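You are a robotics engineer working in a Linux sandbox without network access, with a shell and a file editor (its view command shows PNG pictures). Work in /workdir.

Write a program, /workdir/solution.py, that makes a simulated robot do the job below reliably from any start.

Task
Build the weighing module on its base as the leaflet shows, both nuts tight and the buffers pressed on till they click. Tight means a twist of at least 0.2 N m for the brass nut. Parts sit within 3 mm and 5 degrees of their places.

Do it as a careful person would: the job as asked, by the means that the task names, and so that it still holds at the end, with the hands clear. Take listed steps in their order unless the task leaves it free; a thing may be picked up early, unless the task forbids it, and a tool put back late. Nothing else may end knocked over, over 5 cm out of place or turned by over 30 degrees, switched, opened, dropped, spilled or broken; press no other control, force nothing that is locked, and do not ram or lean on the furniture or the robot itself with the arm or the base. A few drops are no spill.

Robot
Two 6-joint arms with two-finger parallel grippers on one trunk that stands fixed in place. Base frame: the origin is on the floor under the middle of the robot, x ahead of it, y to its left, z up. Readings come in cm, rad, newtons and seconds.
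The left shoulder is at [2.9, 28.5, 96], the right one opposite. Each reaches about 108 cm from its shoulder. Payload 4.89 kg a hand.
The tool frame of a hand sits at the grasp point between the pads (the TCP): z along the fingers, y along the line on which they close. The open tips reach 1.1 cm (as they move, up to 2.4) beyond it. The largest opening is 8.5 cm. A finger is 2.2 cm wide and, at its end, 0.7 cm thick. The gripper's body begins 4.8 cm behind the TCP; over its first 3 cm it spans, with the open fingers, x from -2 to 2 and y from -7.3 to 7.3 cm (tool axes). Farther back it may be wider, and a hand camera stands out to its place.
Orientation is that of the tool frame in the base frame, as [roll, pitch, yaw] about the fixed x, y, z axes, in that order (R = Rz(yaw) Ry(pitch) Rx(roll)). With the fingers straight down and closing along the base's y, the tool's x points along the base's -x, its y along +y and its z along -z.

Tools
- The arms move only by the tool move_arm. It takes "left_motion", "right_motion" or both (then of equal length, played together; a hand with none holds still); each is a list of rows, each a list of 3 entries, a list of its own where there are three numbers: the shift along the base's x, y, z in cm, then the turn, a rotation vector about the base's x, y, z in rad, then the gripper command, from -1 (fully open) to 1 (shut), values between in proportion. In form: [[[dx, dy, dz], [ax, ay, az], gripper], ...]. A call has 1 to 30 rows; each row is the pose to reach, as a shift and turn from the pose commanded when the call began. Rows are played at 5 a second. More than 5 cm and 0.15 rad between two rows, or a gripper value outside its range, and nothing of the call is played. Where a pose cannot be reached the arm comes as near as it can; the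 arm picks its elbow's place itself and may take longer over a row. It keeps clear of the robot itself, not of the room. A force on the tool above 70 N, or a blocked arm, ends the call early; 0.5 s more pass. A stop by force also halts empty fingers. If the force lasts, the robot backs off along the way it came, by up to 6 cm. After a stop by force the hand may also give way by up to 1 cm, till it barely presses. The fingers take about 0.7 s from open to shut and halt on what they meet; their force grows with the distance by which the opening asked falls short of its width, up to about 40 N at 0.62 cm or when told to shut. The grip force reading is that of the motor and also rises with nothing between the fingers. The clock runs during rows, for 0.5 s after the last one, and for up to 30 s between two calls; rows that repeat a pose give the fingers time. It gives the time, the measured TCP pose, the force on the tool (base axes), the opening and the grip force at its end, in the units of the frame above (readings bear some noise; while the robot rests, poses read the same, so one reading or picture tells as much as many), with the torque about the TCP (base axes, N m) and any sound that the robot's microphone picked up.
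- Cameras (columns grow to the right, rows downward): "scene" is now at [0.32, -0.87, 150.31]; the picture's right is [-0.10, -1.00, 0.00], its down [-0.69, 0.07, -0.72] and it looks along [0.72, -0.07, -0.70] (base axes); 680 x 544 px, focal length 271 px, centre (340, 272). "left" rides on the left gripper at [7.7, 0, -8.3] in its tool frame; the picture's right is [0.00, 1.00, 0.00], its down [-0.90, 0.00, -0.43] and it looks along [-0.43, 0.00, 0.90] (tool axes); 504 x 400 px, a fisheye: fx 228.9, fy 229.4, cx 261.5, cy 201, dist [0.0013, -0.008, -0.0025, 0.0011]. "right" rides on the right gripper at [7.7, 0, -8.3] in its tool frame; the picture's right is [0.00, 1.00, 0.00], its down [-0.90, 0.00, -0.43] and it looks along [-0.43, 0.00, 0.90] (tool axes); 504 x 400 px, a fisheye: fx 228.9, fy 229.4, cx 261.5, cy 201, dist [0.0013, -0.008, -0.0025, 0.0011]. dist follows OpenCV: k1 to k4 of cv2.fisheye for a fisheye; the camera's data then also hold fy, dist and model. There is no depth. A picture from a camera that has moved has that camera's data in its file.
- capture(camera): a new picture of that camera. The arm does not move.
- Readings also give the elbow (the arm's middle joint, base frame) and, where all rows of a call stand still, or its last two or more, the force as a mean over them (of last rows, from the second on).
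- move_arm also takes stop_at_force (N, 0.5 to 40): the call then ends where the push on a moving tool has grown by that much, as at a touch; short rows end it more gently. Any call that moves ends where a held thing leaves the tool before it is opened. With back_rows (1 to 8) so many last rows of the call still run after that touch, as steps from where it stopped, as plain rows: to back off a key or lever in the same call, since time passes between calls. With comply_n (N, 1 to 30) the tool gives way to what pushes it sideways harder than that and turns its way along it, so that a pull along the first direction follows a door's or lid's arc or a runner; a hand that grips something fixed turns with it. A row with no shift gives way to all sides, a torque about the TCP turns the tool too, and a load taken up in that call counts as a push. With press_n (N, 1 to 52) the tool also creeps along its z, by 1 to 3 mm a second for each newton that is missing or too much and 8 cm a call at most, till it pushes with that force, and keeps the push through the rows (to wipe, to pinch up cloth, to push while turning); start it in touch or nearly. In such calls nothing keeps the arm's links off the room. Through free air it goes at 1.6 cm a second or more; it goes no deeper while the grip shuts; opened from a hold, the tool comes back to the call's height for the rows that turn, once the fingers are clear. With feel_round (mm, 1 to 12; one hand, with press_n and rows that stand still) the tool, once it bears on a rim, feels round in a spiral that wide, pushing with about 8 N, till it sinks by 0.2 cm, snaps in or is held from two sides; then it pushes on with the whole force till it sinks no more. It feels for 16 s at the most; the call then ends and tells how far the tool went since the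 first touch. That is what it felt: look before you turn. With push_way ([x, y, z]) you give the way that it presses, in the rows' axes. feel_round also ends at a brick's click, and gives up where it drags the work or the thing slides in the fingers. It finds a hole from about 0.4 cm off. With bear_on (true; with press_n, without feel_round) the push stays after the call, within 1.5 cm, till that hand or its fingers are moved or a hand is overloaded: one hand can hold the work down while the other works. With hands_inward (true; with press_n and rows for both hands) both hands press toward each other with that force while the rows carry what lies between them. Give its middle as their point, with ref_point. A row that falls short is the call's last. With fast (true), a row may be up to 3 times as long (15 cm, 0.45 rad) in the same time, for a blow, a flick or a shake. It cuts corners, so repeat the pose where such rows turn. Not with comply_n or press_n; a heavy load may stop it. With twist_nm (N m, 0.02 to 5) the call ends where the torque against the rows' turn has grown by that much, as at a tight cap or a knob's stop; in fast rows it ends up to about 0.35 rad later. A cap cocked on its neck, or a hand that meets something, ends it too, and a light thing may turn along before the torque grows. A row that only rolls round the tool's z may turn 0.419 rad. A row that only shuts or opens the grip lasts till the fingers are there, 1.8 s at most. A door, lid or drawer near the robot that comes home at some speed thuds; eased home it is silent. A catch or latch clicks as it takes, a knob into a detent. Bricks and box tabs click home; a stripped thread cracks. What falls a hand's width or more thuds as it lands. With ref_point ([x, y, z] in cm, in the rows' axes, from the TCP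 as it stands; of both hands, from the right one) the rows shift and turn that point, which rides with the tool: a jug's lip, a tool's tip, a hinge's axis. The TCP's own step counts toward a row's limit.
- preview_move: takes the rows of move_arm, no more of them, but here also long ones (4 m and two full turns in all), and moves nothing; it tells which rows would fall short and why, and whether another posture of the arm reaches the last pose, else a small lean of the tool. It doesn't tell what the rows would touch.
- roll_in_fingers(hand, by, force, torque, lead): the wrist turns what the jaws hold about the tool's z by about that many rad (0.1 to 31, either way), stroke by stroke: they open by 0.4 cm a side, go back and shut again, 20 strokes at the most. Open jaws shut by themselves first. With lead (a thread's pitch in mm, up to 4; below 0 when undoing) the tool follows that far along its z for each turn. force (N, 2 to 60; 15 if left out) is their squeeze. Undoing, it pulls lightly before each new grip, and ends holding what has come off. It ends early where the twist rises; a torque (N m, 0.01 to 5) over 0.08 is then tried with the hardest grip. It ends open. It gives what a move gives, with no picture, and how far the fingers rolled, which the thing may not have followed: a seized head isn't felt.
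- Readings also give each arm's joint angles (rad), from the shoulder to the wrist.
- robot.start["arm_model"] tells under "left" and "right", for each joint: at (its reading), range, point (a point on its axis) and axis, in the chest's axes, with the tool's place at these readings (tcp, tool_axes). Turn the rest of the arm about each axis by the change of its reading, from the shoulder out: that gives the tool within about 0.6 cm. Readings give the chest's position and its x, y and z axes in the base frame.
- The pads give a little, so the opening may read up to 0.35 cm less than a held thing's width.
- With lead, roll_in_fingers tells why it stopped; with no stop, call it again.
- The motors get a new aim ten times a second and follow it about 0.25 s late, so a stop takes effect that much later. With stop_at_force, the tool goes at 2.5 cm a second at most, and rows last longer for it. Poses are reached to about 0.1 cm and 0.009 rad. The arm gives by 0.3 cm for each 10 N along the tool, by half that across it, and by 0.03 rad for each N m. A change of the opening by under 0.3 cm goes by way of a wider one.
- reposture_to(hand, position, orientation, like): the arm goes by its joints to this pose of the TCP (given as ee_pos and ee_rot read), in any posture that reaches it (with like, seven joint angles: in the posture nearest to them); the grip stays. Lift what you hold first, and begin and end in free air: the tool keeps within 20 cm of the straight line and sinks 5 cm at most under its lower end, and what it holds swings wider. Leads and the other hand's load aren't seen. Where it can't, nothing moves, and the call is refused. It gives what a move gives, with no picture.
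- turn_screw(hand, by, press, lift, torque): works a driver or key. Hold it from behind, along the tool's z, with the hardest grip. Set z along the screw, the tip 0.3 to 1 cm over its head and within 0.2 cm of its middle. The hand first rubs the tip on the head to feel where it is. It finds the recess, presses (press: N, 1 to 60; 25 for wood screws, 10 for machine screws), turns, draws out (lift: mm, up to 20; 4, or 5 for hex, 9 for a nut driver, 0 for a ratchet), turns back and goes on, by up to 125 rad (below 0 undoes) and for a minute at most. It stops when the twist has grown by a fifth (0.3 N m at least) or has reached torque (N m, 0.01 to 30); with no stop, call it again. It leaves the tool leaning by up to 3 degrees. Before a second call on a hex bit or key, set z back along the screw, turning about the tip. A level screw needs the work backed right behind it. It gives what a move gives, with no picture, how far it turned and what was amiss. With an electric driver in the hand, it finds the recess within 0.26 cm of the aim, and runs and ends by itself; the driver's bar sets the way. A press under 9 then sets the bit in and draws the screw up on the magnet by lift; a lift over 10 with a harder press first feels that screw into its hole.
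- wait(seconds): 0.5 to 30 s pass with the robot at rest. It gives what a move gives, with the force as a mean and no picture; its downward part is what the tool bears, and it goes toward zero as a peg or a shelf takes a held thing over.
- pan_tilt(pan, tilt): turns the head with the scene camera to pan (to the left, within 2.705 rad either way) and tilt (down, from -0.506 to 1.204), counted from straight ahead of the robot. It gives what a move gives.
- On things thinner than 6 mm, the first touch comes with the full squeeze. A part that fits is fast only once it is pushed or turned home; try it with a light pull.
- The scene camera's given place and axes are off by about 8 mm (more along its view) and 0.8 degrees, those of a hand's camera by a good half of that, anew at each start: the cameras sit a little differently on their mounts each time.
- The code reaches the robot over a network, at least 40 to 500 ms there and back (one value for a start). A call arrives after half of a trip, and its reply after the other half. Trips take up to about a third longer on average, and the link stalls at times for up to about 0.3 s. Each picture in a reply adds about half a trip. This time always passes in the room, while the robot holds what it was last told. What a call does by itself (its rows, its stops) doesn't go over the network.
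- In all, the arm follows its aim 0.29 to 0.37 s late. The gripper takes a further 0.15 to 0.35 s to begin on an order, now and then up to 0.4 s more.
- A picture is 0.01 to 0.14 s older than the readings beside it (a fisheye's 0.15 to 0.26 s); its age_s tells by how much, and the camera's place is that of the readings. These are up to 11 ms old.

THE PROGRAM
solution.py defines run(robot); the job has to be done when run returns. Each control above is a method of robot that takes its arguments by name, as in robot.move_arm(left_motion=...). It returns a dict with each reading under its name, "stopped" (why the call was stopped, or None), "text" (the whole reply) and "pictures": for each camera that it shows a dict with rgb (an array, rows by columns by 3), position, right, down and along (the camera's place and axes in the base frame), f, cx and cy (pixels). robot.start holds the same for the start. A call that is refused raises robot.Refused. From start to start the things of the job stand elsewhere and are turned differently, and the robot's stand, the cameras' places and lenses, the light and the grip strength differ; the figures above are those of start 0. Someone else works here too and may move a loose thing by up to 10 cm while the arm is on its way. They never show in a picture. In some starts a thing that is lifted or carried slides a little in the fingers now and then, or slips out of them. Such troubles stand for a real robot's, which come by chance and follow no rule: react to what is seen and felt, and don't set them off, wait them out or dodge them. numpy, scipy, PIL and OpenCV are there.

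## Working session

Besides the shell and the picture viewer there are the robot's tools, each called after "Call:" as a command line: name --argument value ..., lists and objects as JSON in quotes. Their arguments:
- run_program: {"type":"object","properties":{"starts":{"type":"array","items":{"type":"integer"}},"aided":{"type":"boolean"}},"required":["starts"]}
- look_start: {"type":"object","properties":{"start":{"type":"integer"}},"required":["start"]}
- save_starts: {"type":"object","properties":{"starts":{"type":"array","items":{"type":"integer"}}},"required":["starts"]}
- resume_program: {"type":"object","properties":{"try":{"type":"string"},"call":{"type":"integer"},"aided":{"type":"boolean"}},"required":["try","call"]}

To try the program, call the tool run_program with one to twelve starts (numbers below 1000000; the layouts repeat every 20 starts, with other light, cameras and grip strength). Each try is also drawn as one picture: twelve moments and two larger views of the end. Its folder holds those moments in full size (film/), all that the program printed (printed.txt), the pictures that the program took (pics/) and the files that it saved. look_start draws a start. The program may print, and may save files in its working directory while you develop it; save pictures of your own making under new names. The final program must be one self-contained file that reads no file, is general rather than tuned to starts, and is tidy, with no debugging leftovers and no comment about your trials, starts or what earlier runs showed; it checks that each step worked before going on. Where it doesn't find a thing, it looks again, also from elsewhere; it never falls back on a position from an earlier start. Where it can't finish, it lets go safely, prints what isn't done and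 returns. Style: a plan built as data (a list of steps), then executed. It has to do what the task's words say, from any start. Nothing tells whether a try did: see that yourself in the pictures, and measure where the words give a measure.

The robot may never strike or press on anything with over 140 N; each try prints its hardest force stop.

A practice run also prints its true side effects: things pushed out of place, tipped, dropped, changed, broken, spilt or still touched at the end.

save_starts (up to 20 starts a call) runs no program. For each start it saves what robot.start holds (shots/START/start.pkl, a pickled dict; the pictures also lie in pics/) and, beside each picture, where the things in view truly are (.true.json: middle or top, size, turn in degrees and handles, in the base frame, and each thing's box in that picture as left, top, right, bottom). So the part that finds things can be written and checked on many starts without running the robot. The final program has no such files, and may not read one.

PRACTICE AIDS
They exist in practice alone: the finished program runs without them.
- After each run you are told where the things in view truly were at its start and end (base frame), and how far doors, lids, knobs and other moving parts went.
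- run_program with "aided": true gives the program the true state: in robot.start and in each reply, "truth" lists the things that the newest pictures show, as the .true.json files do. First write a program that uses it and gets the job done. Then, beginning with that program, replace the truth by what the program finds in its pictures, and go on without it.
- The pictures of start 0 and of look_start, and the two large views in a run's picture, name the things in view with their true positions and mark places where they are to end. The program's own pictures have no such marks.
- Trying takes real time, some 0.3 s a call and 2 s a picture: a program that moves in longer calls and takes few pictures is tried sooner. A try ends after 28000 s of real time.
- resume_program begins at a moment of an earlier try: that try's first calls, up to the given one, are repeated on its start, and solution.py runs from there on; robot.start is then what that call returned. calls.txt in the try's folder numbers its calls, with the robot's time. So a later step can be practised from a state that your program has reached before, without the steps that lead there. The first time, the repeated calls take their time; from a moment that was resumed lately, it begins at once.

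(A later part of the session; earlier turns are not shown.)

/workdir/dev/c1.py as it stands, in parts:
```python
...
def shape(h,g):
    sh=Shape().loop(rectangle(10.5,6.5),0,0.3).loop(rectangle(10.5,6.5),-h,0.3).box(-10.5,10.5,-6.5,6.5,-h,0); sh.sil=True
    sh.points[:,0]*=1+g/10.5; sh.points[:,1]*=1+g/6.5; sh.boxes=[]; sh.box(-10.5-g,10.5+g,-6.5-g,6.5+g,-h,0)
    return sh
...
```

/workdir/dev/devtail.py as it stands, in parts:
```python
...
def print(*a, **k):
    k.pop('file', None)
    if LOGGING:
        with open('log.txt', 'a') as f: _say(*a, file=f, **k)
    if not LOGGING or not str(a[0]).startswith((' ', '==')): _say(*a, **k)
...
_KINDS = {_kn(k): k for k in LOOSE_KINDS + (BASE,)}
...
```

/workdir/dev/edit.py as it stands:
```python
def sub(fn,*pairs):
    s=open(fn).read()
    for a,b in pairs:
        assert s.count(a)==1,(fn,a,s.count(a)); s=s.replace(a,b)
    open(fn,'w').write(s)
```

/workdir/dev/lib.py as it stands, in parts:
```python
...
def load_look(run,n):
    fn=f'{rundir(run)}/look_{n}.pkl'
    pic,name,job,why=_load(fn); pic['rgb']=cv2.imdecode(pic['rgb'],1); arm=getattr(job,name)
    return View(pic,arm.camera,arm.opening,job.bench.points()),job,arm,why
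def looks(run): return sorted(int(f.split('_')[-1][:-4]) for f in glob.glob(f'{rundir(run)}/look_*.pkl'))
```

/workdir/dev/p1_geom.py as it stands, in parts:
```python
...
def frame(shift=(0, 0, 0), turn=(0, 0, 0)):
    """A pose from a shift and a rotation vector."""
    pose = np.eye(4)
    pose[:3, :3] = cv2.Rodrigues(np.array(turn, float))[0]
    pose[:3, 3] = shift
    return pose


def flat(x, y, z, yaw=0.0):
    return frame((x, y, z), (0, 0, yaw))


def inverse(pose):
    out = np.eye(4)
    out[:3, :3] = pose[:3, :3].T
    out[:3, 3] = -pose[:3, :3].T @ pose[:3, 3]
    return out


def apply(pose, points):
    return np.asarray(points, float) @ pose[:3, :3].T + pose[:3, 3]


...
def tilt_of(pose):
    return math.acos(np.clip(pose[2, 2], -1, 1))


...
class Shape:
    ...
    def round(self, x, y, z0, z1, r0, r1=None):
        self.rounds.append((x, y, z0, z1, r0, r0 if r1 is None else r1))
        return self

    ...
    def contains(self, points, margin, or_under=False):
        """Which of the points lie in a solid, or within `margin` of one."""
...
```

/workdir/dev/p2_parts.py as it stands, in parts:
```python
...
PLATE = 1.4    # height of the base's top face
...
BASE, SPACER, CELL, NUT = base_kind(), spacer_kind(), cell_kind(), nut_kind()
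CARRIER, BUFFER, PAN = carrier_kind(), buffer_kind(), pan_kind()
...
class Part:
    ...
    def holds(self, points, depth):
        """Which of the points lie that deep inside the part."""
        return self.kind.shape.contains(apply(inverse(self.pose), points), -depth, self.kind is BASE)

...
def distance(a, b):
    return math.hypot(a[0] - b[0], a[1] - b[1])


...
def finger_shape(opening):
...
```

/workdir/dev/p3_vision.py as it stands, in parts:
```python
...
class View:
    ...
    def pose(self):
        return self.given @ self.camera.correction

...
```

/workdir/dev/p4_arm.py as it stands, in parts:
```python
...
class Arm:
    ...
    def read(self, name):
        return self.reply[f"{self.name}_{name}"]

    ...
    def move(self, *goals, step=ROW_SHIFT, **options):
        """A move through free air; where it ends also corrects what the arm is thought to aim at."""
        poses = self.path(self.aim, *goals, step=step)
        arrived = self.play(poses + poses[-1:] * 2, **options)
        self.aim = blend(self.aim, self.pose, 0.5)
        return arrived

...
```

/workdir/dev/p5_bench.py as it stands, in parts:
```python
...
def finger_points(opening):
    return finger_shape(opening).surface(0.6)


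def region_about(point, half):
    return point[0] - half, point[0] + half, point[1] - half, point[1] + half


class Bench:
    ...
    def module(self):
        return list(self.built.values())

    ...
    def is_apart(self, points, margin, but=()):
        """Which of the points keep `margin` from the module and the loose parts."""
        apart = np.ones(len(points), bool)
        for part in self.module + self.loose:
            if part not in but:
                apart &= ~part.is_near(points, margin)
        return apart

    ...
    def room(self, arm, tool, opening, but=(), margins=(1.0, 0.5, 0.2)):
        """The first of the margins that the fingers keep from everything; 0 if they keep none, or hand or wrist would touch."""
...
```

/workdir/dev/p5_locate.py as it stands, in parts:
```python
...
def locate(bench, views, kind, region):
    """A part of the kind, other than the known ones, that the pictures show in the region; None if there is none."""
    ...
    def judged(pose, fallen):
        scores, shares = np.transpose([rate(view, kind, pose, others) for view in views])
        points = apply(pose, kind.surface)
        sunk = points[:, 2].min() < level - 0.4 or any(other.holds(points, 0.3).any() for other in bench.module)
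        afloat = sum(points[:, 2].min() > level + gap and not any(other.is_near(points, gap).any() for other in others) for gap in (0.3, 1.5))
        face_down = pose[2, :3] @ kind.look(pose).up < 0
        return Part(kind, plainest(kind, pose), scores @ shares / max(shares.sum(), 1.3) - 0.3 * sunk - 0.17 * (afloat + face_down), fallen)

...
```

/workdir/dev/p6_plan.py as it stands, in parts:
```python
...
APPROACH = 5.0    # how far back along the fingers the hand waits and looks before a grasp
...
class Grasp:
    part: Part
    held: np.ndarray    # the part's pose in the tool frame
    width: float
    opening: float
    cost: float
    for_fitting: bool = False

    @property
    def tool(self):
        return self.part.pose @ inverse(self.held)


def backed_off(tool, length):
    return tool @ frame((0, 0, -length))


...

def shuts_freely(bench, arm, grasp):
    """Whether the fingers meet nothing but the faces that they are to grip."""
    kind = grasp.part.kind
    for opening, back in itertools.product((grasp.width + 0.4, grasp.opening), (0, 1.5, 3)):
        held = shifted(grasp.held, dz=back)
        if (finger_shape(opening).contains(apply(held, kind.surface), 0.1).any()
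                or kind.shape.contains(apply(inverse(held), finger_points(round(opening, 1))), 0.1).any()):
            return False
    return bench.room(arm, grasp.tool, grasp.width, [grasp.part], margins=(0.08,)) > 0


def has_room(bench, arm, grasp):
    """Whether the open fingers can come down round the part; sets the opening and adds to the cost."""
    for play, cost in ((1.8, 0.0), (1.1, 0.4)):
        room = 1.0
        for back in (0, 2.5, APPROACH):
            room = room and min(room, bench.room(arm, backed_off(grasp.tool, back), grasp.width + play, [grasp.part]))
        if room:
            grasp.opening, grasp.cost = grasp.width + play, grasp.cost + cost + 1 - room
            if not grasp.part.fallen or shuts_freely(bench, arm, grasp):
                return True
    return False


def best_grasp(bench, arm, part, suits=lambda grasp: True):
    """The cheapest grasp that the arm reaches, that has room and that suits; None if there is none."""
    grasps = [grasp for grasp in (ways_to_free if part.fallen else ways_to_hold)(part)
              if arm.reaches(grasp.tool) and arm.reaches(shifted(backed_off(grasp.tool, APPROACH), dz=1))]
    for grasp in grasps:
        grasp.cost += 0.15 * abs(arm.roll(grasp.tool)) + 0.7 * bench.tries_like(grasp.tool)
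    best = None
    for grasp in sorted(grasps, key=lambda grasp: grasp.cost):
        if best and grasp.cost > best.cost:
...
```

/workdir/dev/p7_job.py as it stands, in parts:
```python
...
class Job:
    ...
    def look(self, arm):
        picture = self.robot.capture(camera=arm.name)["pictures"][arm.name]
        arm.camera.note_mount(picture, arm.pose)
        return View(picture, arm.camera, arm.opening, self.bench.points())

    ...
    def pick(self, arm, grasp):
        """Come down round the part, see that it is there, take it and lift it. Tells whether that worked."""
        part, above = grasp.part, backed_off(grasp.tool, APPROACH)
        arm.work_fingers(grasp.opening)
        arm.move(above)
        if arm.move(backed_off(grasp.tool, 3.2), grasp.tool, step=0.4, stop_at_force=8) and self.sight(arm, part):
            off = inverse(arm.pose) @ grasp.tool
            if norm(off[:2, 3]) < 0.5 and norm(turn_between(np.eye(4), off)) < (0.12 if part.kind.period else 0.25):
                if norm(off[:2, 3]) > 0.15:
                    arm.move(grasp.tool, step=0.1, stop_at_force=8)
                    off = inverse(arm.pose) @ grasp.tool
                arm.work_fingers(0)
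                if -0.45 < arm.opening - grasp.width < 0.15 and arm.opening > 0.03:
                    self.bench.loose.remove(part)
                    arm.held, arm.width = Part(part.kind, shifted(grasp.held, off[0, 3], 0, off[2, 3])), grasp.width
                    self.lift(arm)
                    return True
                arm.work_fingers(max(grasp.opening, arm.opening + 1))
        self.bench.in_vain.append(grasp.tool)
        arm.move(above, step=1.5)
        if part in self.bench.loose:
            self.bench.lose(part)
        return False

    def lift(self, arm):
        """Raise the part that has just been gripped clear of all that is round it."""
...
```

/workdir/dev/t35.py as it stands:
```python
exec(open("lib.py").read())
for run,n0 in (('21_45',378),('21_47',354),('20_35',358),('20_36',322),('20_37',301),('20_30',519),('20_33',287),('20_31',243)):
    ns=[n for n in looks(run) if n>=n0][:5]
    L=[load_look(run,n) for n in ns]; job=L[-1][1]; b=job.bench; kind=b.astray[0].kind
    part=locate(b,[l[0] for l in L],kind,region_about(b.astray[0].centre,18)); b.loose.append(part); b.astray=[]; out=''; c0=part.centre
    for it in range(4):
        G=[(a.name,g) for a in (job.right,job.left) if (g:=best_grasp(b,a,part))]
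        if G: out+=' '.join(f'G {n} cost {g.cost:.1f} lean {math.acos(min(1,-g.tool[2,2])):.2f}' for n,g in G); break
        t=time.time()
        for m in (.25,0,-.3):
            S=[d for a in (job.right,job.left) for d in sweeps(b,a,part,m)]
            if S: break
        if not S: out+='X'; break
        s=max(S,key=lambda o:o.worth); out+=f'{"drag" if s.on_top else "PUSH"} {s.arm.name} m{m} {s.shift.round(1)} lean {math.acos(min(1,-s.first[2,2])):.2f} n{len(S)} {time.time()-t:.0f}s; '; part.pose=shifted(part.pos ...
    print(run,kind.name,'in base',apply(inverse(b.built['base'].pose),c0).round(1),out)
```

```bash
cd /workdir/dev; cat /tmp/reg_pan.txt | cut -c1-150; grep -n "== \|dragged\|choose\|study\|Trouble" /workdir/runs/025_start45/log.txt | grep -v look | cut -c1-150 | head -40; sed -n 18,50p /workdir/runs/025_start45/log.txt | cut -c1-260
```

```text
FALSE 19_16 209 pan carrier was True 20s [80.6  8.1 75. ] tilt 0 s0.85 stands
FALSE 19_17 334 pan buffer was False 8s [ 72.7 -19.5  75.6] tilt 0 s0.82 stands
FALSE 19_17 388 pan buffer was False 7s [ 72.7 -19.6  75.6] tilt 0 s0.82 stands
FALSE 19_17 408 pan buffer was False 6s [ 72.6 -19.6  75.6] tilt 0 s0.82 stands
FALSE 19_17 428 pan buffer was False 5s [ 72.6 -19.6  75.6] tilt 0 s0.82 stands
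FALSE 19_17 449 pan buffer was False 6s [ 72.7 -19.5  75.6] tilt 0 s0.82 stands
FALSE 19_17 474 pan buffer was True 5s [ 72.6 -19.6  75.6] tilt 0 s0.79 stands
FALSE 19_19 325 weighing pan was True 22s [ 92.9 -39.4  75. ] tilt 0 s0.83 stands
FALSE 19_23 235 pan buffer was True 5s [ 72.  -35.4  74.9] tilt 92 s0.89 fallen
FALSE 19_23 263 pan buffer was True 4s [ 70.6 -34.   75.6] tilt 0 s0.91 stands
ok   20_25 432 weighing pan was True 22s [ 84.8 -28.   75.7] tilt 6 s0.81 fallen | true [84.8, -28.0, 75.7] tilt 6.0
ok   20_29 353 pan buffer was True 5s [ 82.7 -32.8  75.4] tilt 89 s0.86 fallen | true [82.8, -32.9, 75.3] tilt 90.0
ok   20_29 379 pan buffer was True 5s [ 72.9 -29.1  75.6] tilt 0 s0.92 stands | true [72.9, -29.2, 75.5] tilt 0.0
ok   20_29 434 pan buffer was True 5s [ 72.2 -28.9  75. ] tilt 90 s0.85 fallen | true [72.3, -29.0, 74.9] tilt 90.0
ok   20_30 389 pan buffer was True 8s [ 84.5 -24.2  75. ] tilt 90 s0.80 fallen | true [84.4, -24.1, 74.9] tilt 90.0
ok   20_30 521 weighing pan was False 22s [ 83.9 -16.9  84.5] tilt 6 s0.75 fallen | true [83.9, -16.9, 84.5] tilt 6.0
none 20_30 546 weighing pan was False 18s [91.4 -2.8 86.7] tilt 47 s0.23 fallen
none 20_30 630 weighing pan was False 19s [87.7 -3.2 89.9] tilt 39 s0.22 fallen
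ok   20_30 642 weighing pan was False 29s [ 83.9 -16.9  84.5] tilt 6 s0.79 fallen | true [83.9, -16.9, 84.5] tilt 6.0
ok   20_30 663 weighing pan was False 28s [ 83.9 -16.9  84.5] tilt 5 s0.76 fallen | true [83.9, -16.9, 84.5] tilt 6.0
none 20_30 675 weighing pan was False 13s [86.7 -2.6 85.6] tilt 40 s0.19 fallen
ok   20_30 1184 weighing pan was False 19s [ 83.9 -16.9  84.5] tilt 6 s0.78 fallen | true [83.9, -16.9, 84.5] tilt 6.0
ok   20_31 245 pan carrier was True 20s [ 85.1 -11.3  81.3] tilt 2 s0.81 fallen | true [85.0, -11.3, 81.2] tilt 1.0
ok   20_31 272 pan carrier was True 23s [86.8  6.1 75. ] tilt 0 s0.80 stands | true [86.7, 6.1, 74.9] tilt 0.0
ok   20_31 408 pan buffer was True 6s [ 68.7 -33.8  74.9] tilt 94 s0.76 fallen | true [68.6, -33.8, 74.9] tilt 90.0
ok   20_31 426 pan buffer was True 5s [ 68.7 -33.8  74.9] tilt 85 s0.75 fallen | true [68.6, -33.8, 74.9] tilt 90.0
ok   20_32 693 weighing pan was True 25s [ 85.3 -28.1  75.8] tilt 6 s0.80 fallen | true [85.3, -28.2, 75.7] tilt 6.0
ok   20_34 308 pan buffer was True 5s [ 84.7 -11.6  82.3] tilt 2 s0.72 fallen | true [84.7, -11.6, 82.1] tilt 0.0
ok   20_35 370 pan buffer was False 6s [ 80.6 -16.4  76.3] tilt 91 s0.75 fallen | true [80.6, -16.5, 76.3] tilt 90.0
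ok   20_35 403 pan buffer was False 6s [ 80.6 -16.4  76.4] tilt 90 s0.73 fallen | true [80.6, -16.5, 76.3] tilt 90.0
ok   20_35 424 pan buffer was False 6s [ 80.6 -16.4  76.3] tilt 91 s0.74 fallen | true [80.6, -16.5, 76.3] tilt 90.0
ok   20_35 444 pan buffer was False 7s [ 80.6 -16.4  76.4] tilt 91 s0.70 fallen | true [80.6, -16.5, 76.3] tilt 90.0
ok   20_35 464 pan buffer was False 6s [ 80.6 -16.4  76.4] tilt 88 s0.77 fallen | true [80.6, -16.5, 76.3] tilt 90.0
ok   20_35 485 pan buffer was False 6s [ 80.7 -16.4  76.4] tilt 90 s0.78 fallen | true [80.6, -16.5, 76.3] tilt 90.0
ok   20_35 510 pan buffer was False 5s [ 80.6 -16.4  76.4] tilt 91 s0.73 fallen | true [80.6, -16.5, 76.3] tilt 90.0
ok   20_35 607 pan buffer was False 5s [ 80.6 -16.4  76.3] tilt 90 s0.78 fallen | true [80.6, -16.5, 76.3] tilt 90.0
ok   20_35 628 pan buffer was False 4s [ 80.6 -16.4  76.4] tilt 91 s0.77 fallen | true [80.6, -16.5, 76.3] tilt 90.0
ok   20_35 648 pan buffer was False 6s [ 80.6 -16.4  76.4] tilt 90 s0.68 fallen | true [80.6, -16.5, 76.3] tilt 90.0
ok   20_35 668 pan buffer was False 5s [ 80.6 -16.4  76.4] tilt 90 s0.75 fallen | true [80.6, -16.5, 76.3] tilt 90.0
ok   20_35 689 pan buffer was False 5s [ 80.6 -16.4  76.4] tilt 90 s0.77 fallen | true [80.6, -16.5, 76.3] tilt 90.0
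none 20_35 701 pan buffer was False 3s [86.5 -7.  76.3] tilt 137 s-0.03 fallen
ok   20_36 334 pan buffer was False 4s [ 88.7 -13.2  76.4] tilt 91 s0.62 fallen | true [88.7, -13.2, 76.3] tilt 90.0
ok   20_36 368 pan buffer was False 4s [ 88.8 -13.2  76.4] tilt 90 s0.63 fallen | true [88.7, -13.2, 76.3] tilt 90.0
ok   20_36 408 pan buffer was False 3s [ 88.8 -13.2  76.4] tilt 93 s0.64 fallen | true [88.7, -13.2, 76.3] tilt 90.0
ok   20_36 429 pan buffer was False 6s [ 88.8 -13.2  76.3] tilt 92 s0.63 fallen | true [88.7, -13.2, 76.3] tilt 90.0
ok   20_36 454 pan buffer was False 3s [ 88.8 -13.2  76.4] tilt 91 s0.61 fallen | true [88.7, -13.2, 76.3] tilt 90.0
ok   20_36 509 pan buffer was False 4s [ 88.8 -13.2  76.4] tilt 90 s0.63 fallen | true [88.7, -13.2, 76.3] tilt 90.0
ok   20_36 529 pan buffer was False 4s [ 88.8 -13.2  76.3] tilt 91 s0.64 fallen | true [88.7, -13.2, 76.3] tilt 90.0
ok   20_36 549 pan buffer was False 4s [ 88.8 -13.2  76.4] tilt 90 s0.58 fallen | true [88.7, -13.2, 76.3] tilt 90.0
ok   20_36 570 pan buffer was False 5s [ 88.8 -13.2  76.3] tilt 92 s0.62 fallen | true [88.7, -13.2, 76.3] tilt 90.0
ok   20_36 594 pan buffer was True 3s [ 88.8 -13.2  76.4] tilt 90 s0.64 fallen | true [88.7, -13.2, 76.3] tilt 90.0
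ok   20_36 622 pan buffer was False 4s [ 88.7 -13.2  76.4] tilt 91 s0.61 fallen | true [88.7, -13.2, 76.3] tilt 90.0
ok   20_36 656 pan buffer was False 5s [ 88.7 -13.2  76.3] tilt 92 s0.65 fallen | true [88.7, -13.2, 76.3] tilt 90.0
ok   20_36 676 pan buffer was False 5s [ 88.7 -13.2  76.4] tilt 92 s0.60 fallen | true [88.7, -13.2, 76.3] tilt 90.0
ok   20_36 696 pan buffer was False 3s [ 88.7 -13.2  76.4] tilt 93 s0.64 fallen | true [88.7, -13.2, 76.3] tilt 90.0
ok   20_36 717 pan buffer was False 5s [ 88.8 -13.2  76.3] tilt 92 s0.66 fallen | true [88.7, -13.2, 76.3] tilt 90.0
ok   20_36 741 pan buffer was False 2s [ 88.7 -13.2  76.4] tilt 95 s0.63 fallen | true [88.7, -13.2, 76.3] tilt 90.0
ok   20_36 795 pan buffer was False 4s [ 88.7 -13.2  76.4] tilt 91 s0.61 fallen | true [88.7, -13.2, 76.3] tilt 90.0
ok   20_37 179 pan carrier was True 18s [80.4  8.  75. ] tilt 0 s0.81 stands | true [80.3, 8.0, 74.9] tilt 0.0
ok   20_37 313 pan buffer was False 5s [ 86.5 -17.2  82.2] tilt 2 s0.79 fallen | true [86.4, -17.2, 82.1] tilt 0.0
ok   20_37 367 pan buffer was False 5s [ 86.5 -17.2  82.2] tilt 2 s0.78 fallen | true [86.4, -17.2, 82.1] tilt 0.0
ok   20_37 387 pan buffer was False 6s [ 86.5 -17.2  82.2] tilt 2 s0.78 fallen | true [86.4, -17.2, 82.1] tilt 0.0
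ok   20_37 407 pan buffer was False 4s [ 86.5 -17.2  82.2] tilt 1 s0.79 fallen | true [86.4, -17.2, 82.1] tilt 0.0
ok   20_37 418 pan buffer was False 3s [ 86.4 -17.1  82.2] tilt 3 s0.78 fallen | true [86.4, -17.2, 82.1] tilt 0.0
ok   20_37 442 pan buffer was False 4s [ 86.5 -17.2  82.3] tilt 3 s0.75 fallen | true [86.4, -17.2, 82.1] tilt 0.0
ok   20_37 538 pan buffer was False 5s [ 86.5 -17.2  82.2] tilt 1 s0.78 fallen | true [86.4, -17.2, 82.1] tilt 0.0
ok   20_37 559 pan buffer was False 6s [ 86.5 -17.2  82.2] tilt 2 s0.79 fallen | true [86.4, -17.2, 82.1] tilt 0.0
ok   20_37 579 pan buffer was False 5s [ 86.5 -17.2  82.3] tilt 1 s0.76 fallen | true [86.4, -17.2, 82.1] tilt 0.0
ok   20_37 599 pan buffer was False 6s [ 86.5 -17.2  82.2] tilt 2 s0.78 fallen | true [86.4, -17.2, 82.1] tilt 0.0
ok   20_37 620 pan buffer was False 6s [ 86.5 -17.2  82.2] tilt 1 s0.81 fallen | true [86.4, -17.2, 82.1] tilt 0.0
ok   20_37 644 pan buffer was False 4s [ 86.5 -17.2  82.3] tilt 3 s0.70 fallen | true [86.4, -17.2, 82.1] tilt 0.0
ok   20_37 1244 pan buffer was False 5s [ 86.5 -17.2  82.2] tilt 1 s0.76 fallen | true [86.4, -17.2, 82.1] tilt 0.0
ok   20_38 305 pan carrier was True 20s [94.1 17.4 75. ] tilt 0 s0.75 stands | true [94.1, 17.3, 74.9] tilt 0.0
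ok   20_38 517 weighing pan was True 25s [ 91.9 -41.9  75. ] tilt 0 s0.82 stands | true [91.8, -41.9, 75.0] tilt 0.0
ok   21_39 193 pan carrier was True 20s [80.6  8.  75. ] tilt 0 s0.78 stands | true [80.6, 8.0, 74.9] tilt 0.0
ok   21_39 219 pan carrier was True 19s [77.2 -7.1 76.1] tilt 11 s0.81 fallen | true [77.2, -7.2, 76.1] tilt 11.0
ok   21_39 256 pan carrier was True 22s [73.  3. 75.] tilt 0 s0.84 stands | true [72.9, 3.0, 74.9] tilt 0.0
ok   21_39 421 pan buffer was True 4s [ 61.8 -21.6  75. ] tilt 88 s0.79 fallen | true [61.8, -21.6, 74.9] tilt 90.0
ok   21_40 211 pan carrier was True 19s [ 79.  -12.3  77.2] tilt 25 s0.83 fallen | true [79.0, -12.3, 77.2] tilt 25.0
ok   21_40 419 pan buffer was True 6s [87.6  6.6 74.9] tilt 89 s0.69 fallen | true [87.6, 6.7, 74.9] tilt 90.0
ok   21_40 445 pan buffer was True 6s [83.4  6.3 75.6] tilt 0 s0.82 stands | true [83.4, 6.3, 75.5] tilt 0.0
ok   21_41 172 pan carrier was True 17s [ 75.5 -12.3  76. ] tilt 8 s0.85 fallen | true [75.5, -12.3, 75.9] tilt 8.0
ok   21_41 324 pan buffer was True 8s [ 88.  -31.6  75.3] tilt 91 s0.70 fallen | true [88.1, -31.7, 75.3] tilt 90.0
ok   21_41 353 pan buffer was True 5s [ 75.4 -31.7  75.6] tilt 0 s0.89 stands | true [75.4, -31.8, 75.5] tilt 0.0
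ok   21_41 420 weighing pan was True 24s [ 85.  -13.5  84.7] tilt 0 s0.75 fallen | true [85.0, -13.5, 84.7] tilt 0.0
ok   21_42 297 pan buffer was True 6s [ 84.2 -22.3  75.6] tilt 0 s0.80 stands | true [84.2, -22.4, 75.5] tilt 0.0
ok   21_42 380 pan buffer was True 6s [ 84.2 -22.3  75.6] tilt 0 s0.84 stands | true [84.2, -22.4, 75.5] tilt 0.0
ok   21_42 445 weighing pan was True 30s [ 86.5 -17.3  84.3] tilt 14 s0.76 fallen | true [86.5, -17.3, 84.3] tilt 14.0
ok   21_43 215 pan carrier was True 15s [ 77.4 -12.   76.1] tilt 12 s0.83 fallen | true [77.4, -12.1, 76.1] tilt 12.0
ok   21_43 407 pan buffer was True 5s [81.4 -7.2 76.4] tilt 90 s0.77 fallen | true [81.5, -7.3, 76.3] tilt 90.0
ok   21_43 436 pan buffer was True 6s [83.  -1.9 75.6] tilt 0 s0.92 stands | true [83.0, -1.9, 75.5] tilt 0.0
ok   21_44 231 pan carrier was True 24s [84.8 -8.7 81.9] tilt 7 s0.87 fallen | true [84.8, -8.7, 81.8] tilt 7.0
ok   21_44 384 pan buffer was True 8s [80.7 -9.2 82.4] tilt 0 s0.84 fallen | true [80.7, -9.1, 82.3] tilt 0.0
ok   21_45 197 pan carrier was True 20s [ 75.9 -13.4  75.9] tilt 9 s0.85 fallen | true [75.8, -13.4, 75.9] tilt 9.0
ok   21_45 319 pan buffer was True 6s [ 70.7 -29.4  74.9] tilt 91 s0.82 fallen | true [70.6, -29.3, 74.9] tilt 90.0
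FALSE 21_45 380 pan buffer was True 6s [ 81.2 -18.7  76.4] tilt 88 s0.68 fallen
FALSE 21_45 397 pan buffer was True 5s [ 81.3 -18.8  76.4] tilt 89 s0.80 fallen
FALSE 21_45 415 pan buffer was True 4s [ 81.2 -18.7  76.4] tilt 89 s0.72 fallen
FALSE 21_45 433 pan buffer was True 7s [ 81.2 -18.8  76.4] tilt 89 s0.79 fallen
FALSE 21_45 488 pan buffer was True 7s [ 81.2 -18.8  76.4] tilt 90 s0.79 fallen
FALSE 21_45 560 pan buffer was True 4s [ 81.3 -18.7  76.3] tilt 88 s0.78 fallen
FALSE 21_45 738 pan buffer was True 7s [ 80.8 -18.6  76.4] tilt 89 s0.79 fallen
FALSE 21_45 824 pan buffer was True 7s [ 80.6 -18.4  76.3] tilt 90 s0.78 fallen
FALSE 21_45 842 pan buffer was True 5s [ 80.6 -18.3  76.3] tilt 95 s0.68 fallen
ok   21_46 329 pan buffer was True 6s [ 83.3 -29.   75. ] tilt 89 s0.79 fallen | true [83.3, -29.0, 74.9] tilt 90.0
ok   21_46 355 pan buffer was True 5s [ 85.6 -35.3  75.6] tilt 0 s0.90 stands | true [85.6, -35.3, 75.5] tilt 0.0
MISS 21_46 463 weighing pan was True 23s [ 91.3 -32.8  77.7] tilt 174 s0.79 fallen | true [91.3, -32.7, 75.8] tilt 6.0
MISS 21_46 479 weighing pan was True 29s [ 91.3 -32.8  77.7] tilt 174 s0.79 fallen | true [91.3, -32.7, 75.8] tilt 6.0
ok   21_46 796 weighing pan was True 29s [ 90.1 -37.1  75. ] tilt 0 s0.75 stands | true [90.2, -37.2, 75.0] tilt 0.0
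ok   21_47 201 pan carrier was True 15s [ 77.5 -10.9  76.2] tilt 12 s0.79 fallen | true [77.5, -10.9, 76.1] tilt 12.0
ok   21_47 356 pan buffer was True 4s [ 82.  -17.1  76.3] tilt 93 s0.76 fallen | true [82.0, -17.1, 76.3] tilt 90.0
ok   21_47 374 pan buffer was True 5s [ 82.1 -17.   76.3] tilt 91 s0.74 fallen | true [82.0, -16.9, 76.3] tilt 90.0
ok   21_47 391 pan buffer was True 4s [ 82.  -16.3  76.3] tilt 90 s0.74 fallen | true [82.0, -16.3, 76.3] tilt 90.0
ok   21_47 408 pan buffer was True 5s [ 81.8 -15.1  76.4] tilt 92 s0.76 fallen | true [81.8, -15.0, 76.3] tilt 90.0
ok   21_47 425 pan buffer was True 4s [ 81.8 -15.3  76.3] tilt 91 s0.79 fallen | true [81.8, -15.2, 76.3] tilt 90.0
ok   21_47 464 pan buffer was True 5s [ 81.  -14.2  76.3] tilt 91 s0.80 fallen | true [81.0, -14.2, 76.3] tilt 90.0
ok   21_47 482 pan buffer was True 5s [ 73.7 -13.9  74.9] tilt 91 s0.79 fallen | true [73.7, -13.8, 74.9] tilt 90.0
ok   21_47 569 weighing pan was True 18s [ 74.2 -17.2  75.8] tilt 9 s0.77 fallen | true [74.2, -17.1, 75.8] tilt 7.0
ok   21_48 367 pan buffer was True 6s [ 76.4 -23.7  75. ] tilt 90 s0.73 fallen | true [76.4, -23.7, 74.9] tilt 90.0
ok   21_49 354 pan buffer was True 3s [ 86.7 -39.5  75.6] tilt 0 s0.88 stands | true [86.7, -39.5, 75.5] tilt 0.0
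1:== buffer 3 (checkpoint 376)
19:  study pan buffer [ 84.9 -19.8] True centre [ 81.21 -18.7   76.4 ] (82.70,-18.27,76.37) yaw -163.8 tilt 88.7 up [-1.    0.    0.02] s0.70 fallen T
20:  choose None
28:  dragged pan buffer [ 81.2 -18.7  76.4] -> [ 81.3 -17.3  76.4]
45:  study pan buffer [ 81.3 -17.3] True centre [ 81.22 -18.12  76.37] (82.75,-17.89,76.43) yaw -171.5 tilt 92.2 up [-1.    0.   -0.04] s0.77 fallen T
46:  choose None
54:  dragged pan buffer [ 81.2 -18.1  76.4] -> [ 81.6 -17.5  76.4]
71:  study pan buffer [ 81.6 -17.5] True centre [ 81.23 -18.13  76.35] (82.76,-17.89,76.40) yaw -171.2 tilt 91.9 up [-1.    0.   -0.03] s0.78 fallen T
72:  choose None
79:  dragged pan buffer [ 81.2 -18.1  76.3] -> [ 82.4 -17.3  76.3]
96:  study pan buffer [ 82.4 -17.3] True centre [ 81.72 -17.83  76.35] (83.25,-17.58,76.36) yaw -171.0 tilt 90.5 up [-1.    0.   -0.01] s0.75 fallen T
97:  choose None
107:  dragged pan buffer [ 81.7 -17.8  76.3] -> [ 82.1 -17.2  76.3]
125:  study pan buffer [ 82.1 -17.2] True centre [ 81.72 -17.83  76.4 ] (83.25,-17.59,76.40) yaw -170.9 tilt 90.3 up [-1.    0.   -0.01] s0.76 fallen 
126:  choose None
135:  dragged pan buffer [ 81.7 -17.8  76.4] -> [ 82.1 -17.3  76.4]
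153:  study pan buffer [ 82.1 -17.3] True centre [ 81.71 -17.84  76.37] (83.24,-17.60,76.40) yaw -171.4 tilt 90.9 up [-1.    0.   -0.02] s0.77 fallen 
154:  choose None
164:  dragged pan buffer [ 81.7 -17.8  76.4] -> [ 74.8 -17.8  76.4]
181:  study pan buffer [ 74.8 -17.8] True centre [ 81.73 -17.87  76.38] (83.26,-17.61,76.37) yaw -170.5 tilt 89.5 up [-1.    0.    0.01] s0.80 fallen 
182:  choose None
191:  dragged pan buffer [ 81.7 -17.9  76.4] -> [ 82.1 -17.3  76.4]
209:  study pan buffer [ 82.1 -17.3] True centre [ 81.71 -17.83  76.36] (83.23,-17.57,76.37) yaw -170.6 tilt 90.5 up [-1.    0.   -0.01] s0.74 fallen 
210:  choose None
219:  dragged pan buffer [ 81.7 -17.8  76.4] -> [ 82.  -17.2  76.4]
237:  study pan buffer [ 82.  -17.2] True centre [ 81.69 -17.83  76.39] (83.22,-17.58,76.40) yaw -170.6 tilt 90.4 up [-1.    0.   -0.01] s0.76 fallen 
238:  choose None
247:  dragged pan buffer [ 81.7 -17.8  76.4] -> [ 82.  -17.2  76.4]
265:  study pan buffer [ 82.  -17.2] True centre [ 81.7  -17.84  76.35] (83.23,-17.59,76.37) yaw -170.8 tilt 91.0 up [-1.    0.   -0.02] s0.76 fallen 
266:  choose None
275:  dragged pan buffer [ 81.7 -17.8  76.3] -> [ 82.1 -17.3  76.3]
293:  study pan buffer [ 82.1 -17.3] True centre [ 81.72 -17.84  76.37] (83.25,-17.60,76.39) yaw -170.9 tilt 90.8 up [-1.    0.   -0.01] s0.76 fallen 
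294:  choose None
303:  dragged pan buffer [ 81.7 -17.8  76.4] -> [ 82.1 -17.2  76.4]
321:  study pan buffer [ 82.1 -17.2] True centre [ 81.71 -17.84  76.36] (83.24,-17.60,76.39) yaw -171.0 tilt 91.1 up [-1.    0.   -0.02] s0.76 fallen 
322:  choose None
331:  dragged pan buffer [ 81.7 -17.8  76.4] -> [ 82.  -17.3  76.4]
332:!! Trouble in fetch at call 608: the pan buffer could not be fetched
334:== buffer 3 (checkpoint 608)
352:  study pan buffer [ 82.  -17.3] True centre [ 81.73 -17.82  76.36] (83.26,-17.57,76.39) yaw -170.8 tilt 91.0 up [-1.    0.   -0.02] s0.77 fallen 
  truth pan buffer [81.1, -18.7, 76.3] yaw -73.0 tilt 90; pan buffer [80.6, -19.2, 82.1] yaw -102.0 tilt 0; pan buffer [89.6, -19.2, 82.1] yaw -148.0 tilt 0
  study pan buffer [ 84.9 -19.8] True centre [ 81.21 -18.7   76.4 ] (82.70,-18.27,76.37) yaw -163.8 tilt 88.7 up [-1.    0.    0.02] s0.70 fallen TRUTH [95.2, -23.5, 75.5] yaw 141.0 tilt 0; [81.1, -18.7, 76.3] yaw -73.0 tilt 90; [80.6, -19.2, 82.1] yaw -102.0 
  choose None
  [389] t=1258.9 move_arm r n=22  p=[82.8, -23.83, 91.43] r=[2.499, 0.031, -3.049] F=[-0.7, 0.0, -0.8] M=[0.0, 0.0, 0.02] w=8.52 g=0.2  
  [390] t=1263.2 move_arm r n=18  p=[81.0, -26.25, 80.37] r=[3.131, -1.016, 1.576] F=[0.15, -0.23, -0.37] M=[0.03, 0.01, -0.01] w=8.52 g=0.0  
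  [391] t=1265.4 move_arm r n=2  p=[80.98, -26.24, 80.39] r=[3.138, -1.016, 1.571] F=[0.12, 0.12, -0.14] M=[0.01, -0.01, -0.01] w=0.0 g=22.3  
  [392] t=1266.7 move_arm r n=3  p=[81.16, -26.38, 80.71] r=[3.138, -1.016, 1.571] F=[0.09, -0.29, 0.19] M=[0.0, -0.01, 0.04] w=0.0 g=21.6  
  [393] t=1271.1 move_arm r n=18 {'stop_at_force': 3} p=[81.24, -22.21, 78.15] r=[-3.134, -1.023, 1.562] F=[0.0, 0.7, -0.1] M=[0.03, -0.03, -0.01] w=0.0 g=22.0  
  [394] t=1273.6 move_arm r n=9 {'stop_at_force': 6} p=[81.38, -20.71, 78.23] r=[-3.134, -1.025, 1.562] F=[-0.13, -0.16, 0.71] M=[-0.01, -0.01, 0.02] w=0.0 g=21.7  
  [395] t=1276.8 move_arm r n=12 {'stop_at_force': 10} p=[81.36, -25.04, 80.78] r=[-3.135, -1.023, 1.562] F=[-0.12, -0.17, 0.0] M=[0.01, -0.01, 0.0] w=0.0 g=21.9  
  dragged pan buffer [ 81.2 -18.7  76.4] -> [ 81.3 -17.3  76.4]
  [396] t=1281.9 move_arm r n=22  p=[82.77, -17.13, 91.37] r=[3.138, -0.003, -2.999] F=[0.09, -0.22, 0.09] M=[0.0, 0.01, 0.0] w=0.0 g=22.5  
  [397] t=1283.9 move_arm r n=2  p=[82.77, -17.14, 91.38] r=[3.138, -0.003, -2.999] F=[0.03, -0.01, -0.01] M=[-0.04, -0.02, -0.02] w=8.53 g=0.1  
  [398] look right for study
  truth pan buffer [81.1, -18.1, 76.3] yaw -80.0 tilt 92; pan buffer [80.6, -19.2, 82.1] yaw -102.0 tilt 0; pan buffer [89.6, -19.2, 82.1] yaw -148.0 tilt 0
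  [399] t=1287.8 move_arm r n=15  p=[80.27, -14.19, 91.14] r=[-3.138, 0.302, 1.893] F=[-0.05, 0.36, -0.17] M=[0.0, 0.0, 0.03] w=8.53 g=0.0  
  [400] look right for look_from
  truth pan buffer [81.1, -18.1, 76.3] yaw -80.0 tilt 92; pan buffer [80.6, -19.2, 82.1] yaw -102.0 tilt 0
  [401] t=1291.9 move_arm r n=16  p=[75.71, -18.19, 90.32] r=[-3.141, 0.451, -2.997] F=[0.13, 0.01, 0.06] M=[0.02, -0.02, 0.02] w=8.53 g=0.2  
  [402] look right for look_from
  truth pan buffer [81.1, -18.1, 76.3] yaw -80.0 tilt 92; pan buffer [80.6, -19.2, 82.1] yaw -102.0 tilt 0
  [403] t=1296.1 move_arm r n=16  p=[81.19, -20.53, 91.12] r=[3.14, 0.302, -1.592] F=[-0.02, 0.03, 0.06] M=[0.0, -0.02, 0.01] w=8.53 g=0.1  
  [404] look right for look_from
  truth pan buffer [81.1, -18.1, 76.3] yaw -80.0 tilt 92; pan buffer [80.6, -19.2, 82.1] yaw -102.0 tilt 0; pan buffer [89.6, -19.2, 82.1] yaw -148.0 tilt 0
  [405] t=1299.8 move_arm r n=14  p=[81.33, -17.35, 91.36] r=[-3.141, 0.096, -0.295] F=[-0.21, -0.05, -0.01] M=[0.01, -0.01, -0.02] w=8.53 g=0.0  
  [406] look right for look_from
  truth pan buffer [81.1, -18.1, 76.3] yaw -80.0 tilt 92; pan buffer [80.6, -19.2, 82.1] yaw -102.0 tilt 0; pan buffer [89.6, -19.2, 82.1] yaw -148.0 tilt 0
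  study pan buffer [ 81.3 -17.3] True centre [ 81.22 -18.12  76.37] (82.75,-17.89,76.43) yaw -171.5 tilt 92.2 up [-1.    0.   -0.04] s0.77 fallen TRUTH [95.2, -23.5, 75.5] yaw 141.0 tilt 0; [81.1, -18.1, 76.3] yaw -80.0 tilt 92; [80.6, -19.2, 82.1] yaw -102.0 
  choose None
  [407] t=1315.8 move_arm r n=22  p=[80.53, -22.2, 91.42] r=[2.595, 0.031, -3.038] F=[0.1, -0.1, -0.8] M=[-0.01, 0.02, 0.01] w=8.53 g=0.0  
  [408] t=1320.1 move_arm r n=18  p=[79.89, -25.21, 81.47] r=[3.14, -0.867, 1.567] F=[-0.08, 0.14, -0.54] M=[0.02, -0.03, 0.01] w=8.53 g=0.0  
  [409] t=1322.0 move_arm r n=2  p=[79.89, -25.21, 81.48] r=[3.138, -0.867, 1.567] F=[0.14, -0.02, -0.35] M=[0.02, 0.03, -0.01] w=0.02 g=24.1  
  [410] t=1323.4 move_arm r n=3  p=[79.89, -25.21, 81.48] r=[3.138, -0.867, 1.567] F=[0.09, 0.14, 0.09] M=[0.04, -0.04, 0.03] w=0.02 g=24.3  
```

```bash
cd /workdir/dev; cat > t43.py <<'E'
exec(open("lib.py").read())
run='21_46'; ns=[n for n in looks(run) if n>=455][:5]; print(ns)
L=[load_look(run,n) for n in ns]; print([l[3] for l in L]); b=L[-1][1].bench; V=[l[0] for l in L]
p=locate(b,V,PAN,region_about((91,-33),18)); print(p.centre,math.degrees(tilt_of(p.pose)),p.score,p.pose[2,:3]@PAN.look(p.pose).up)
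E
grep -n "face_down" p5_locate.py | cut -c1-80; python t43.py; grep -n "study weighing" /workdir/runs/021_start46/log.txt | cut -c1-200
```

```text
101:        face_down = pose[2, :3] @ kind.look(pose).up < 0
102:        return Part(kind, plainest(kind, pose), scores @ shares / max(shares
[463, 465, 467, 469, 471]
['study', 'look_from', 'look_from', 'look_from', 'look_from']
[ 91.265 -32.83   77.673] 173.71731418116934 0.7870245134656467 -0.9939940706243419
825:  study weighing pan [ 90.6 -31. ] True centre [ 91.27 -32.83  77.67] (91.27,-32.94,78.67) yaw -83.2 tilt 173.7 up [ 0.11 -0.01 -0.99] s0.96 fallen TRUTH [91.3, -32.7, 75.8] yaw -96.0 tilt 6
849:  study weighing pan [ 91.3 -32.8] True centre [ 91.29 -32.81  77.68] (91.28,-32.92,78.68) yaw 89.4 tilt 173.7 up [-0.11  0.01 -0.99] s0.96 fallen TRUTH [91.3, -32.7, 75.8] yaw -96.0 tilt 6
873:  study weighing pan [ 91.3 -32.8] True centre [ 91.26 -32.81  77.72] (91.26,-32.92,78.71) yaw -88.3 tilt 173.5 up [ 0.11 -0.01 -0.99] s0.97 fallen TRUTH [91.3, -32.7, 75.8] yaw -96.0 tilt 6
898:  study weighing pan [ 91.3 -32.8] True centre [ 91.28 -32.82  77.7 ] (91.27,-32.93,78.70) yaw 91.2 tilt 173.6 up [-0.11  0.01 -0.99] s0.97 fallen TRUTH [91.3, -32.7, 75.8] yaw -96.0 tilt 6
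922:  study weighing pan [ 91.3 -32.8] True centre [ 91.28 -32.81  77.68] (91.28,-32.92,78.67) yaw -92.3 tilt 173.6 up [ 0.11 -0.   -0.99] s0.96 fallen TRUTH [91.3, -32.7, 75.8] yaw -96.0 tilt 6
947:  study weighing pan [ 91.3 -32.8] True centre [ 91.27 -32.81  77.7 ] (91.26,-32.92,78.70) yaw 88.3 tilt 173.6 up [-0.11  0.   -0.99] s0.96 fallen TRUTH [91.3, -32.7, 75.8] yaw -96.0 tilt 6
971:  study weighing pan [ 91.3 -32.8] True centre [ 91.27 -32.81  77.65] (91.27,-32.92,78.64) yaw -82.2 tilt 173.6 up [ 0.11 -0.01 -0.99] s0.79 fallen TRUTH [91.3, -32.7, 75.8] yaw -96.0 tilt 6
996:  study weighing pan [ 91.3 -32.8] True centre [ 91.27 -32.8   77.7 ] (91.26,-32.91,78.69) yaw -91.3 tilt 173.7 up [ 0.11 -0.   -0.99] s0.96 fallen TRUTH [91.3, -32.7, 75.8] yaw -96.0 tilt 6
1020:  study weighing pan [ 91.3 -32.8] True centre [ 91.27 -32.81  77.68] (91.26,-32.92,78.68) yaw 84.6 tilt 173.6 up [-0.11  0.   -0.99] s0.97 fallen TRUTH [91.3, -32.7, 75.8] yaw -96.0 tilt 6
1045:  study weighing pan [ 91.3 -32.8] True centre [ 91.27 -32.82  77.66] (91.27,-32.93,78.65) yaw -85.0 tilt 173.7 up [ 0.11 -0.01 -0.99] s0.78 fallen TRUTH [91.3, -32.7, 75.8] yaw -96.0 tilt 6
1069:  study weighing pan [ 91.3 -32.8] True centre [ 91.28 -32.8   77.67] (91.27,-32.91,78.66) yaw -89.1 tilt 173.7 up [ 0.11 -0.01 -0.99] s0.96 fallen TRUTH [91.3, -32.7, 75.8] yaw -96.0 tilt 6
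1093:  study weighing pan [ 91.3 -32.8] True centre [ 91.27 -32.8   77.67] (91.26,-32.91,78.66) yaw -92.8 tilt 173.6 up [ 0.11 -0.   -0.99] s0.96 fallen TRUTH [91.3, -32.7, 75.8] yaw -96.0 tilt 6
1121:  study weighing pan [ 91.3 -32.8] True centre [ 91.27 -32.8   77.68] (91.27,-32.91,78.67) yaw 92.7 tilt 173.6 up [-0.11  0.01 -0.99] s0.79 fallen TRUTH [91.3, -32.7, 75.8] yaw -96.0 tilt 6
1145:  study weighing pan [ 91.3 -32.8] True centre [ 91.28 -32.8   77.68] (91.27,-32.91,78.68) yaw 92.5 tilt 173.6 up [-0.11  0.01 -0.99] s0.79 fallen TRUTH [91.3, -32.7, 75.8] yaw -96.0 tilt 6
1170:  study weighing pan [ 91.3 -32.8] True centre [ 91.28 -32.8   77.67] (91.27,-32.91,78.66) yaw 88.4 tilt 173.6 up [-0.11  0.   -0.99] s0.79 fallen TRUTH [91.3, -32.7, 75.8] yaw -96.0 tilt 6
1195:  study weighing pan [ 91.3 -32.8] True centre [ 91.27 -32.81  77.7 ] (91.27,-32.92,78.69) yaw 89.8 tilt 173.6 up [-0.11  0.01 -0.99] s0.79 fallen TRUTH [91.3, -32.7, 75.8] yaw -96.0 tilt 6
1219:  study weighing pan [ 91.3 -32.8] True centre [ 91.27 -32.81  77.68] (91.27,-32.93,78.67) yaw -87.4 tilt 173.6 up [ 0.11 -0.01 -0.99] s0.79 fallen TRUTH [91.3, -32.7, 75.8] yaw -96.0 tilt 6
1244:  study weighing pan [ 91.3 -32.8] True centre [ 91.27 -32.81  77.68] (91.27,-32.92,78.68) yaw -85.2 tilt 173.6 up [ 0.11 -0.01 -0.99] s0.79 fallen TRUTH [91.3, -32.7, 75.8] yaw -96.0 tilt 6
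1268:  study weighing pan [ 91.3 -32.8] True centre [ 91.25 -32.63  75.9 ] (91.25,-32.51,74.91) yaw -96.0 tilt 7.0 up [-0.12 -0.01  0.99] s0.80 fallen TRUTH [91.3, -32.7, 75.8] yaw -96.0 tilt 6
1333:  study weighing pan [ 90.4 -37.2] True centre [ 90.14 -37.1   75.02] (90.14,-37.10,74.02) yaw 89.5 tilt 0.0 up [0. 0. 1.] s0.75 stands TRUTH [90.2, -37.2, 75.0] yaw -90.0 tilt 0
```

```bash
cd /workdir/dev; python - <<'E'
from edit import sub
sub('p5_locate.py',("- 0.3 * sunk - 0.17 * (afloat + face_down), fallen)","- 0.3 * sunk - 0.17 * afloat - face_down, fallen)"))
E
python t43.py; cp p5_bench.py /tmp/p5_bench.py; cp p6_plan.py /tmp/p6_plan.py; cp p7_job.py /tmp/p7_job.py; cp p2_parts.py /tmp/p2_parts.py; grep -n "is_near\|is_apart\|is_free\|\.holds(" p*.py | cut -c1-170
```

```text
[463, 465, 467, 469, 471]
['study', 'look_from', 'look_from', 'look_from', 'look_from']
[ 91.25  -32.616  75.861] 7.034167034267701 0.7732711621354906 0.9924733011582273
p2_parts.py:152:    def is_near(self, points, margin):
p5_bench.py:75:        by_parts = ~self.is_apart(points.reshape(-1, 3), 2.5).reshape(bare.shape)
p5_bench.py:79:        clutter.flat[~self.is_apart(points.reshape(-1, 3), 1.5)] = 0
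p5_bench.py:96:    def is_apart(self, points, margin, but=()):
p5_bench.py:101:                apart &= ~part.is_near(points, margin)
p5_bench.py:104:    def is_free(self, points, margin, but=()):
p5_bench.py:110:        return self.is_apart(points, margin, but).all()
p5_bench.py:117:        if not self.is_free(body, 0.6) or not self.is_free(wrist, WRIST_SIZE):
p5_bench.py:119:        return next((margin for margin in margins if self.is_free(fingers, margin, but)), 0.0)
p5_locate.py:99:        sunk = points[:, 2].min() < level - 0.4 or any(other.holds(points, 0.3).any() for other in bench.module)
p5_locate.py:100:        afloat = sum(points[:, 2].min() > level + gap and not any(other.is_near(points, gap).any() for other in others) for gap in (0.3, 1.5))
p6_plan.py:177:                and arm.reaches(tool) and bench.is_free(apply(tool, HAND_BODY), 0.6, others + [part]))
p6_plan.py:185:            while any(part.holds(apply(backed_off(first, back), finger_points(0)), -0.25).any() for back in (0, 1.5)):
p6_plan.py:269:                and bench.is_free(points, margin)
p6_plan.py:273:        places = (flat(*spot, yaw) for spot in spots if bench.is_free(spot[None], min(kind.high[1], 1.5) + margin) for yaw in yaws)
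p6_plan.py:287:    return points[:, 2].min() > bench.z + margin and bench.is_free(points, margin)
p7_job.py:308:        rise = next((dz for dz in range(2, 7) if self.bench.is_apart(points + (0, 0, dz), 1.5).all()), 7)
```

```bash
cd /workdir/dev; python - <<'E'
from edit import sub
sub('p6_plan.py',
("""    for_fitting: bool = False

""","""    for_fitting: bool = False
    from_under: bool = False    # the part has to be drawn out along the fingers before it is lifted

"""),
('''def shuts_freely(bench, arm, grasp):
    """Whether the fingers meet nothing but the faces that they are to grip."""
''','''def shuts_freely(grasp):
    """Whether the fingers meet nothing of the part but the faces that they are to grip."""
'''),
("""            return False
    return bench.room(arm, grasp.tool, grasp.width, [grasp.part], margins=(0.08,)) > 0

""",'''            return False
    return True


def reaches_under(bench, arm, grasp):
    """Whether the fingers can come in aslant under what overhangs the part, and draw the part out the same way."""
    everything, clear = bench.module + bench.loose, backed_off(grasp.tool, APPROACH)
    others = [other for other in everything if other is not grasp.part]

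    def touches(tool, opening, margin):
        fingers, into = apply(tool, finger_points(round(opening, 1))), inverse(tool)
        return any(other.holds(fingers, -margin).any() or finger_shape(opening).contains(apply(into @ other.pose, other.kind.surface), margin).any()
                   for other in others if distance(other.centre, tool[:3, 3]) < other.kind.radius + 9)

    if not bench.room(arm, clear, grasp.opening) or not bench.is_apart(apply(clear @ grasp.held, grasp.part.kind.surface), 0.3, [grasp.part]).all():
        return False
    for back in np.arange(APPROACH):
        tool = backed_off(grasp.tool, back)
        body = apply(tool @ grasp.held, grasp.part.kind.surface)
        if (not bench.room(arm, tool, grasp.opening, everything) or touches(tool, grasp.opening, 0.2)
                or (back and any(other.holds(body, 0).any() for other in others))):
            return False
    return not touches(grasp.tool, grasp.width, 0.08) and shuts_freely(grasp)

'''),
("""            if not grasp.part.fallen or shuts_freely(bench, arm, grasp):
                return True
    return False
""","""            if not grasp.part.fallen or shuts_freely(grasp) and bench.room(arm, grasp.tool, grasp.width, [grasp.part], (0.08,)):
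                return True
    grasp.opening, grasp.cost = grasp.width + 1.1, grasp.cost + 2
    grasp.from_under = grasp.part.fallen and reaches_under(bench, arm, grasp)
    return grasp.from_under
"""))
sub('p7_job.py',
("""                    self.lift(arm)
""","""                    if grasp.from_under:
                        arm.move(above, step=0.3, stop_at_force=8)
                    self.lift(arm)
"""))
E
cat > t44.py <<'E'
exec(open("lib.py").read())
from multiprocessing import Pool
def one(a):
    run,n,kind,k=a; kind=_KINDS[kind]
    job=load_look(run,n)[1]; b=job.bench; b.astray=[]; b.loose=[p for p in b.loose if not p.fallen]; base=b.built['base'].pose
    rng=np.random.default_rng(k)
    while True:
        c=(rng.uniform(-3,9.5),rng.uniform(-5.8,5.8),PLATE+(0.9 if kind is BUFFER else .8))
        pose=base@flat(*c,rng.uniform(0,6.3))@frame(turn=(0,math.pi/2 if kind is BUFFER else math.pi*(k%2),0))@frame(-kind.middle)
        if not any(o.holds(apply(pose,kind.surface),-0.05).any() for o in b.module[1:]) and not BASE.shape.contains(apply(inverse(base)@pose,kind.surface)+(0,0,.25),0).any(): break
    p=Part(kind,pose,.8,True); b.loose.append(p); t=time.time()
    G=[g for a in (job.right,job.left) if (g:=best_grasp(b,a,p))]
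    g=min(G,key=lambda g:g.cost,default=None)
    return f"{run} {kind.name[-6:]} ({c[0]:.1f},{c[1]:.1f}) "+('NONE' if not g else 'under' if g.from_under else 'plain')+f" {time.time()-t:.0f}s"
if __name__=='__main__':
    A=[('21_45',378,'pan buffer',k) for k in range(24)]+[('20_33',287,'brass nut',k) for k in range(14)]+[('20_33',287,'pan buffer',k) for k in range(14)]
    with Pool(2) as P: R=P.map(one,A)
    for key in ('21_45 buffer','20_33 ss nut','20_33 buffer'):
        r=[x for x in R if x.startswith(key)]; print(key,collections.Counter(x.split()[-2] for x in r),'max t',max(int(x.split()[-1][:-1]) for x in r),[x.split()[-3] for x in r if 'NONE' in x])
E
sed -i 's/G {n} cost/G {n} {"under" if g.from_under else ""} cost/' t35.py; time python t35.py; time python t44.py
```

```text
21_45 pan buffer in base [ 7.7 -4.1  2.4] PUSH right m0.25 [0.  1.4 0. ] lean 1.02 n6 2s; drag right m0.25 [-6.3  0.   0. ] lean 0.70 n45 3s; G right  cost 3.0 lean 0.55 G left  cost 3.1 lean 0.55
21_47 pan buffer in base [ 6.1 -3.2  2.3] drag right m0.25 [-5.5  3.2  0. ] lean 0.70 n16 2s; G right  cost 5.0 lean 0.00 G left  cost 5.0 lean 0.00
20_35 pan buffer in base [ 5.5 -4.5  2.4] G right  cost 7.8 lean 0.31 G left  cost 7.9 lean 0.31
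20_36 pan buffer in base [2.2 3.5 2.3] drag right m0.25 [ 1.8 -1.1  0. ] lean 0.30 n4 1s; drag right m0.25 [ 2.8 -0.   0. ] lean 0.00 n102 2s; G right  cost 6.5 lean 0.00
20_37 pan buffer in base [6.1 1.3 8.2] G right  cost 2.9 lean 0.02 G left  cost 3.7 lean 0.55
20_30 weighing pan in base [ 5.8 -1.3 10.5] G right  cost 2.9 lean 0.05 G left  cost 3.2 lean 0.30
20_33 brass nut in base [3.3 5.7 2.3] X
20_31 pan carrier in base [-4.7 -0.1  7.3] G right  cost 2.7 lean 0.01 G left  cost 4.0 lean 0.55
real	2m17.041s
user	2m30.329s
sys	0m0.473s
multiprocessing.pool.RemoteTraceback: 
"""
Traceback (most recent call last):
  File "/workdir/dev/t44.py", line 5, in one
    job=load_look(run,n)[1]; b=job.bench; b.astray=[]; b.loose=[p for p in b.loose if not p.fallen]; base=b.built['base'].pose
        ~~~~~~~~~^^^^^^^
  File "<string>", line 25, in load_look
  File "<string>", line 42, in _load
FileNotFoundError: [Errno 2] No such file or directory: '/workdir/runs/021_start45/look_378.pkl'
"""

The above exception was the direct cause of the following exception:

Traceback (most recent call last):
  File "/workdir/dev/t44.py", line 17, in <module>
    with Pool(2) as P: R=P.map(one,A)
                         ~~~~~^^^^^^^
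FileNotFoundError: [Errno 2] No such file or directory: '/workdir/runs/021_start45/look_378.pkl'

real	1m33.734s
user	2m59.165s
sys	0m0.206s
```

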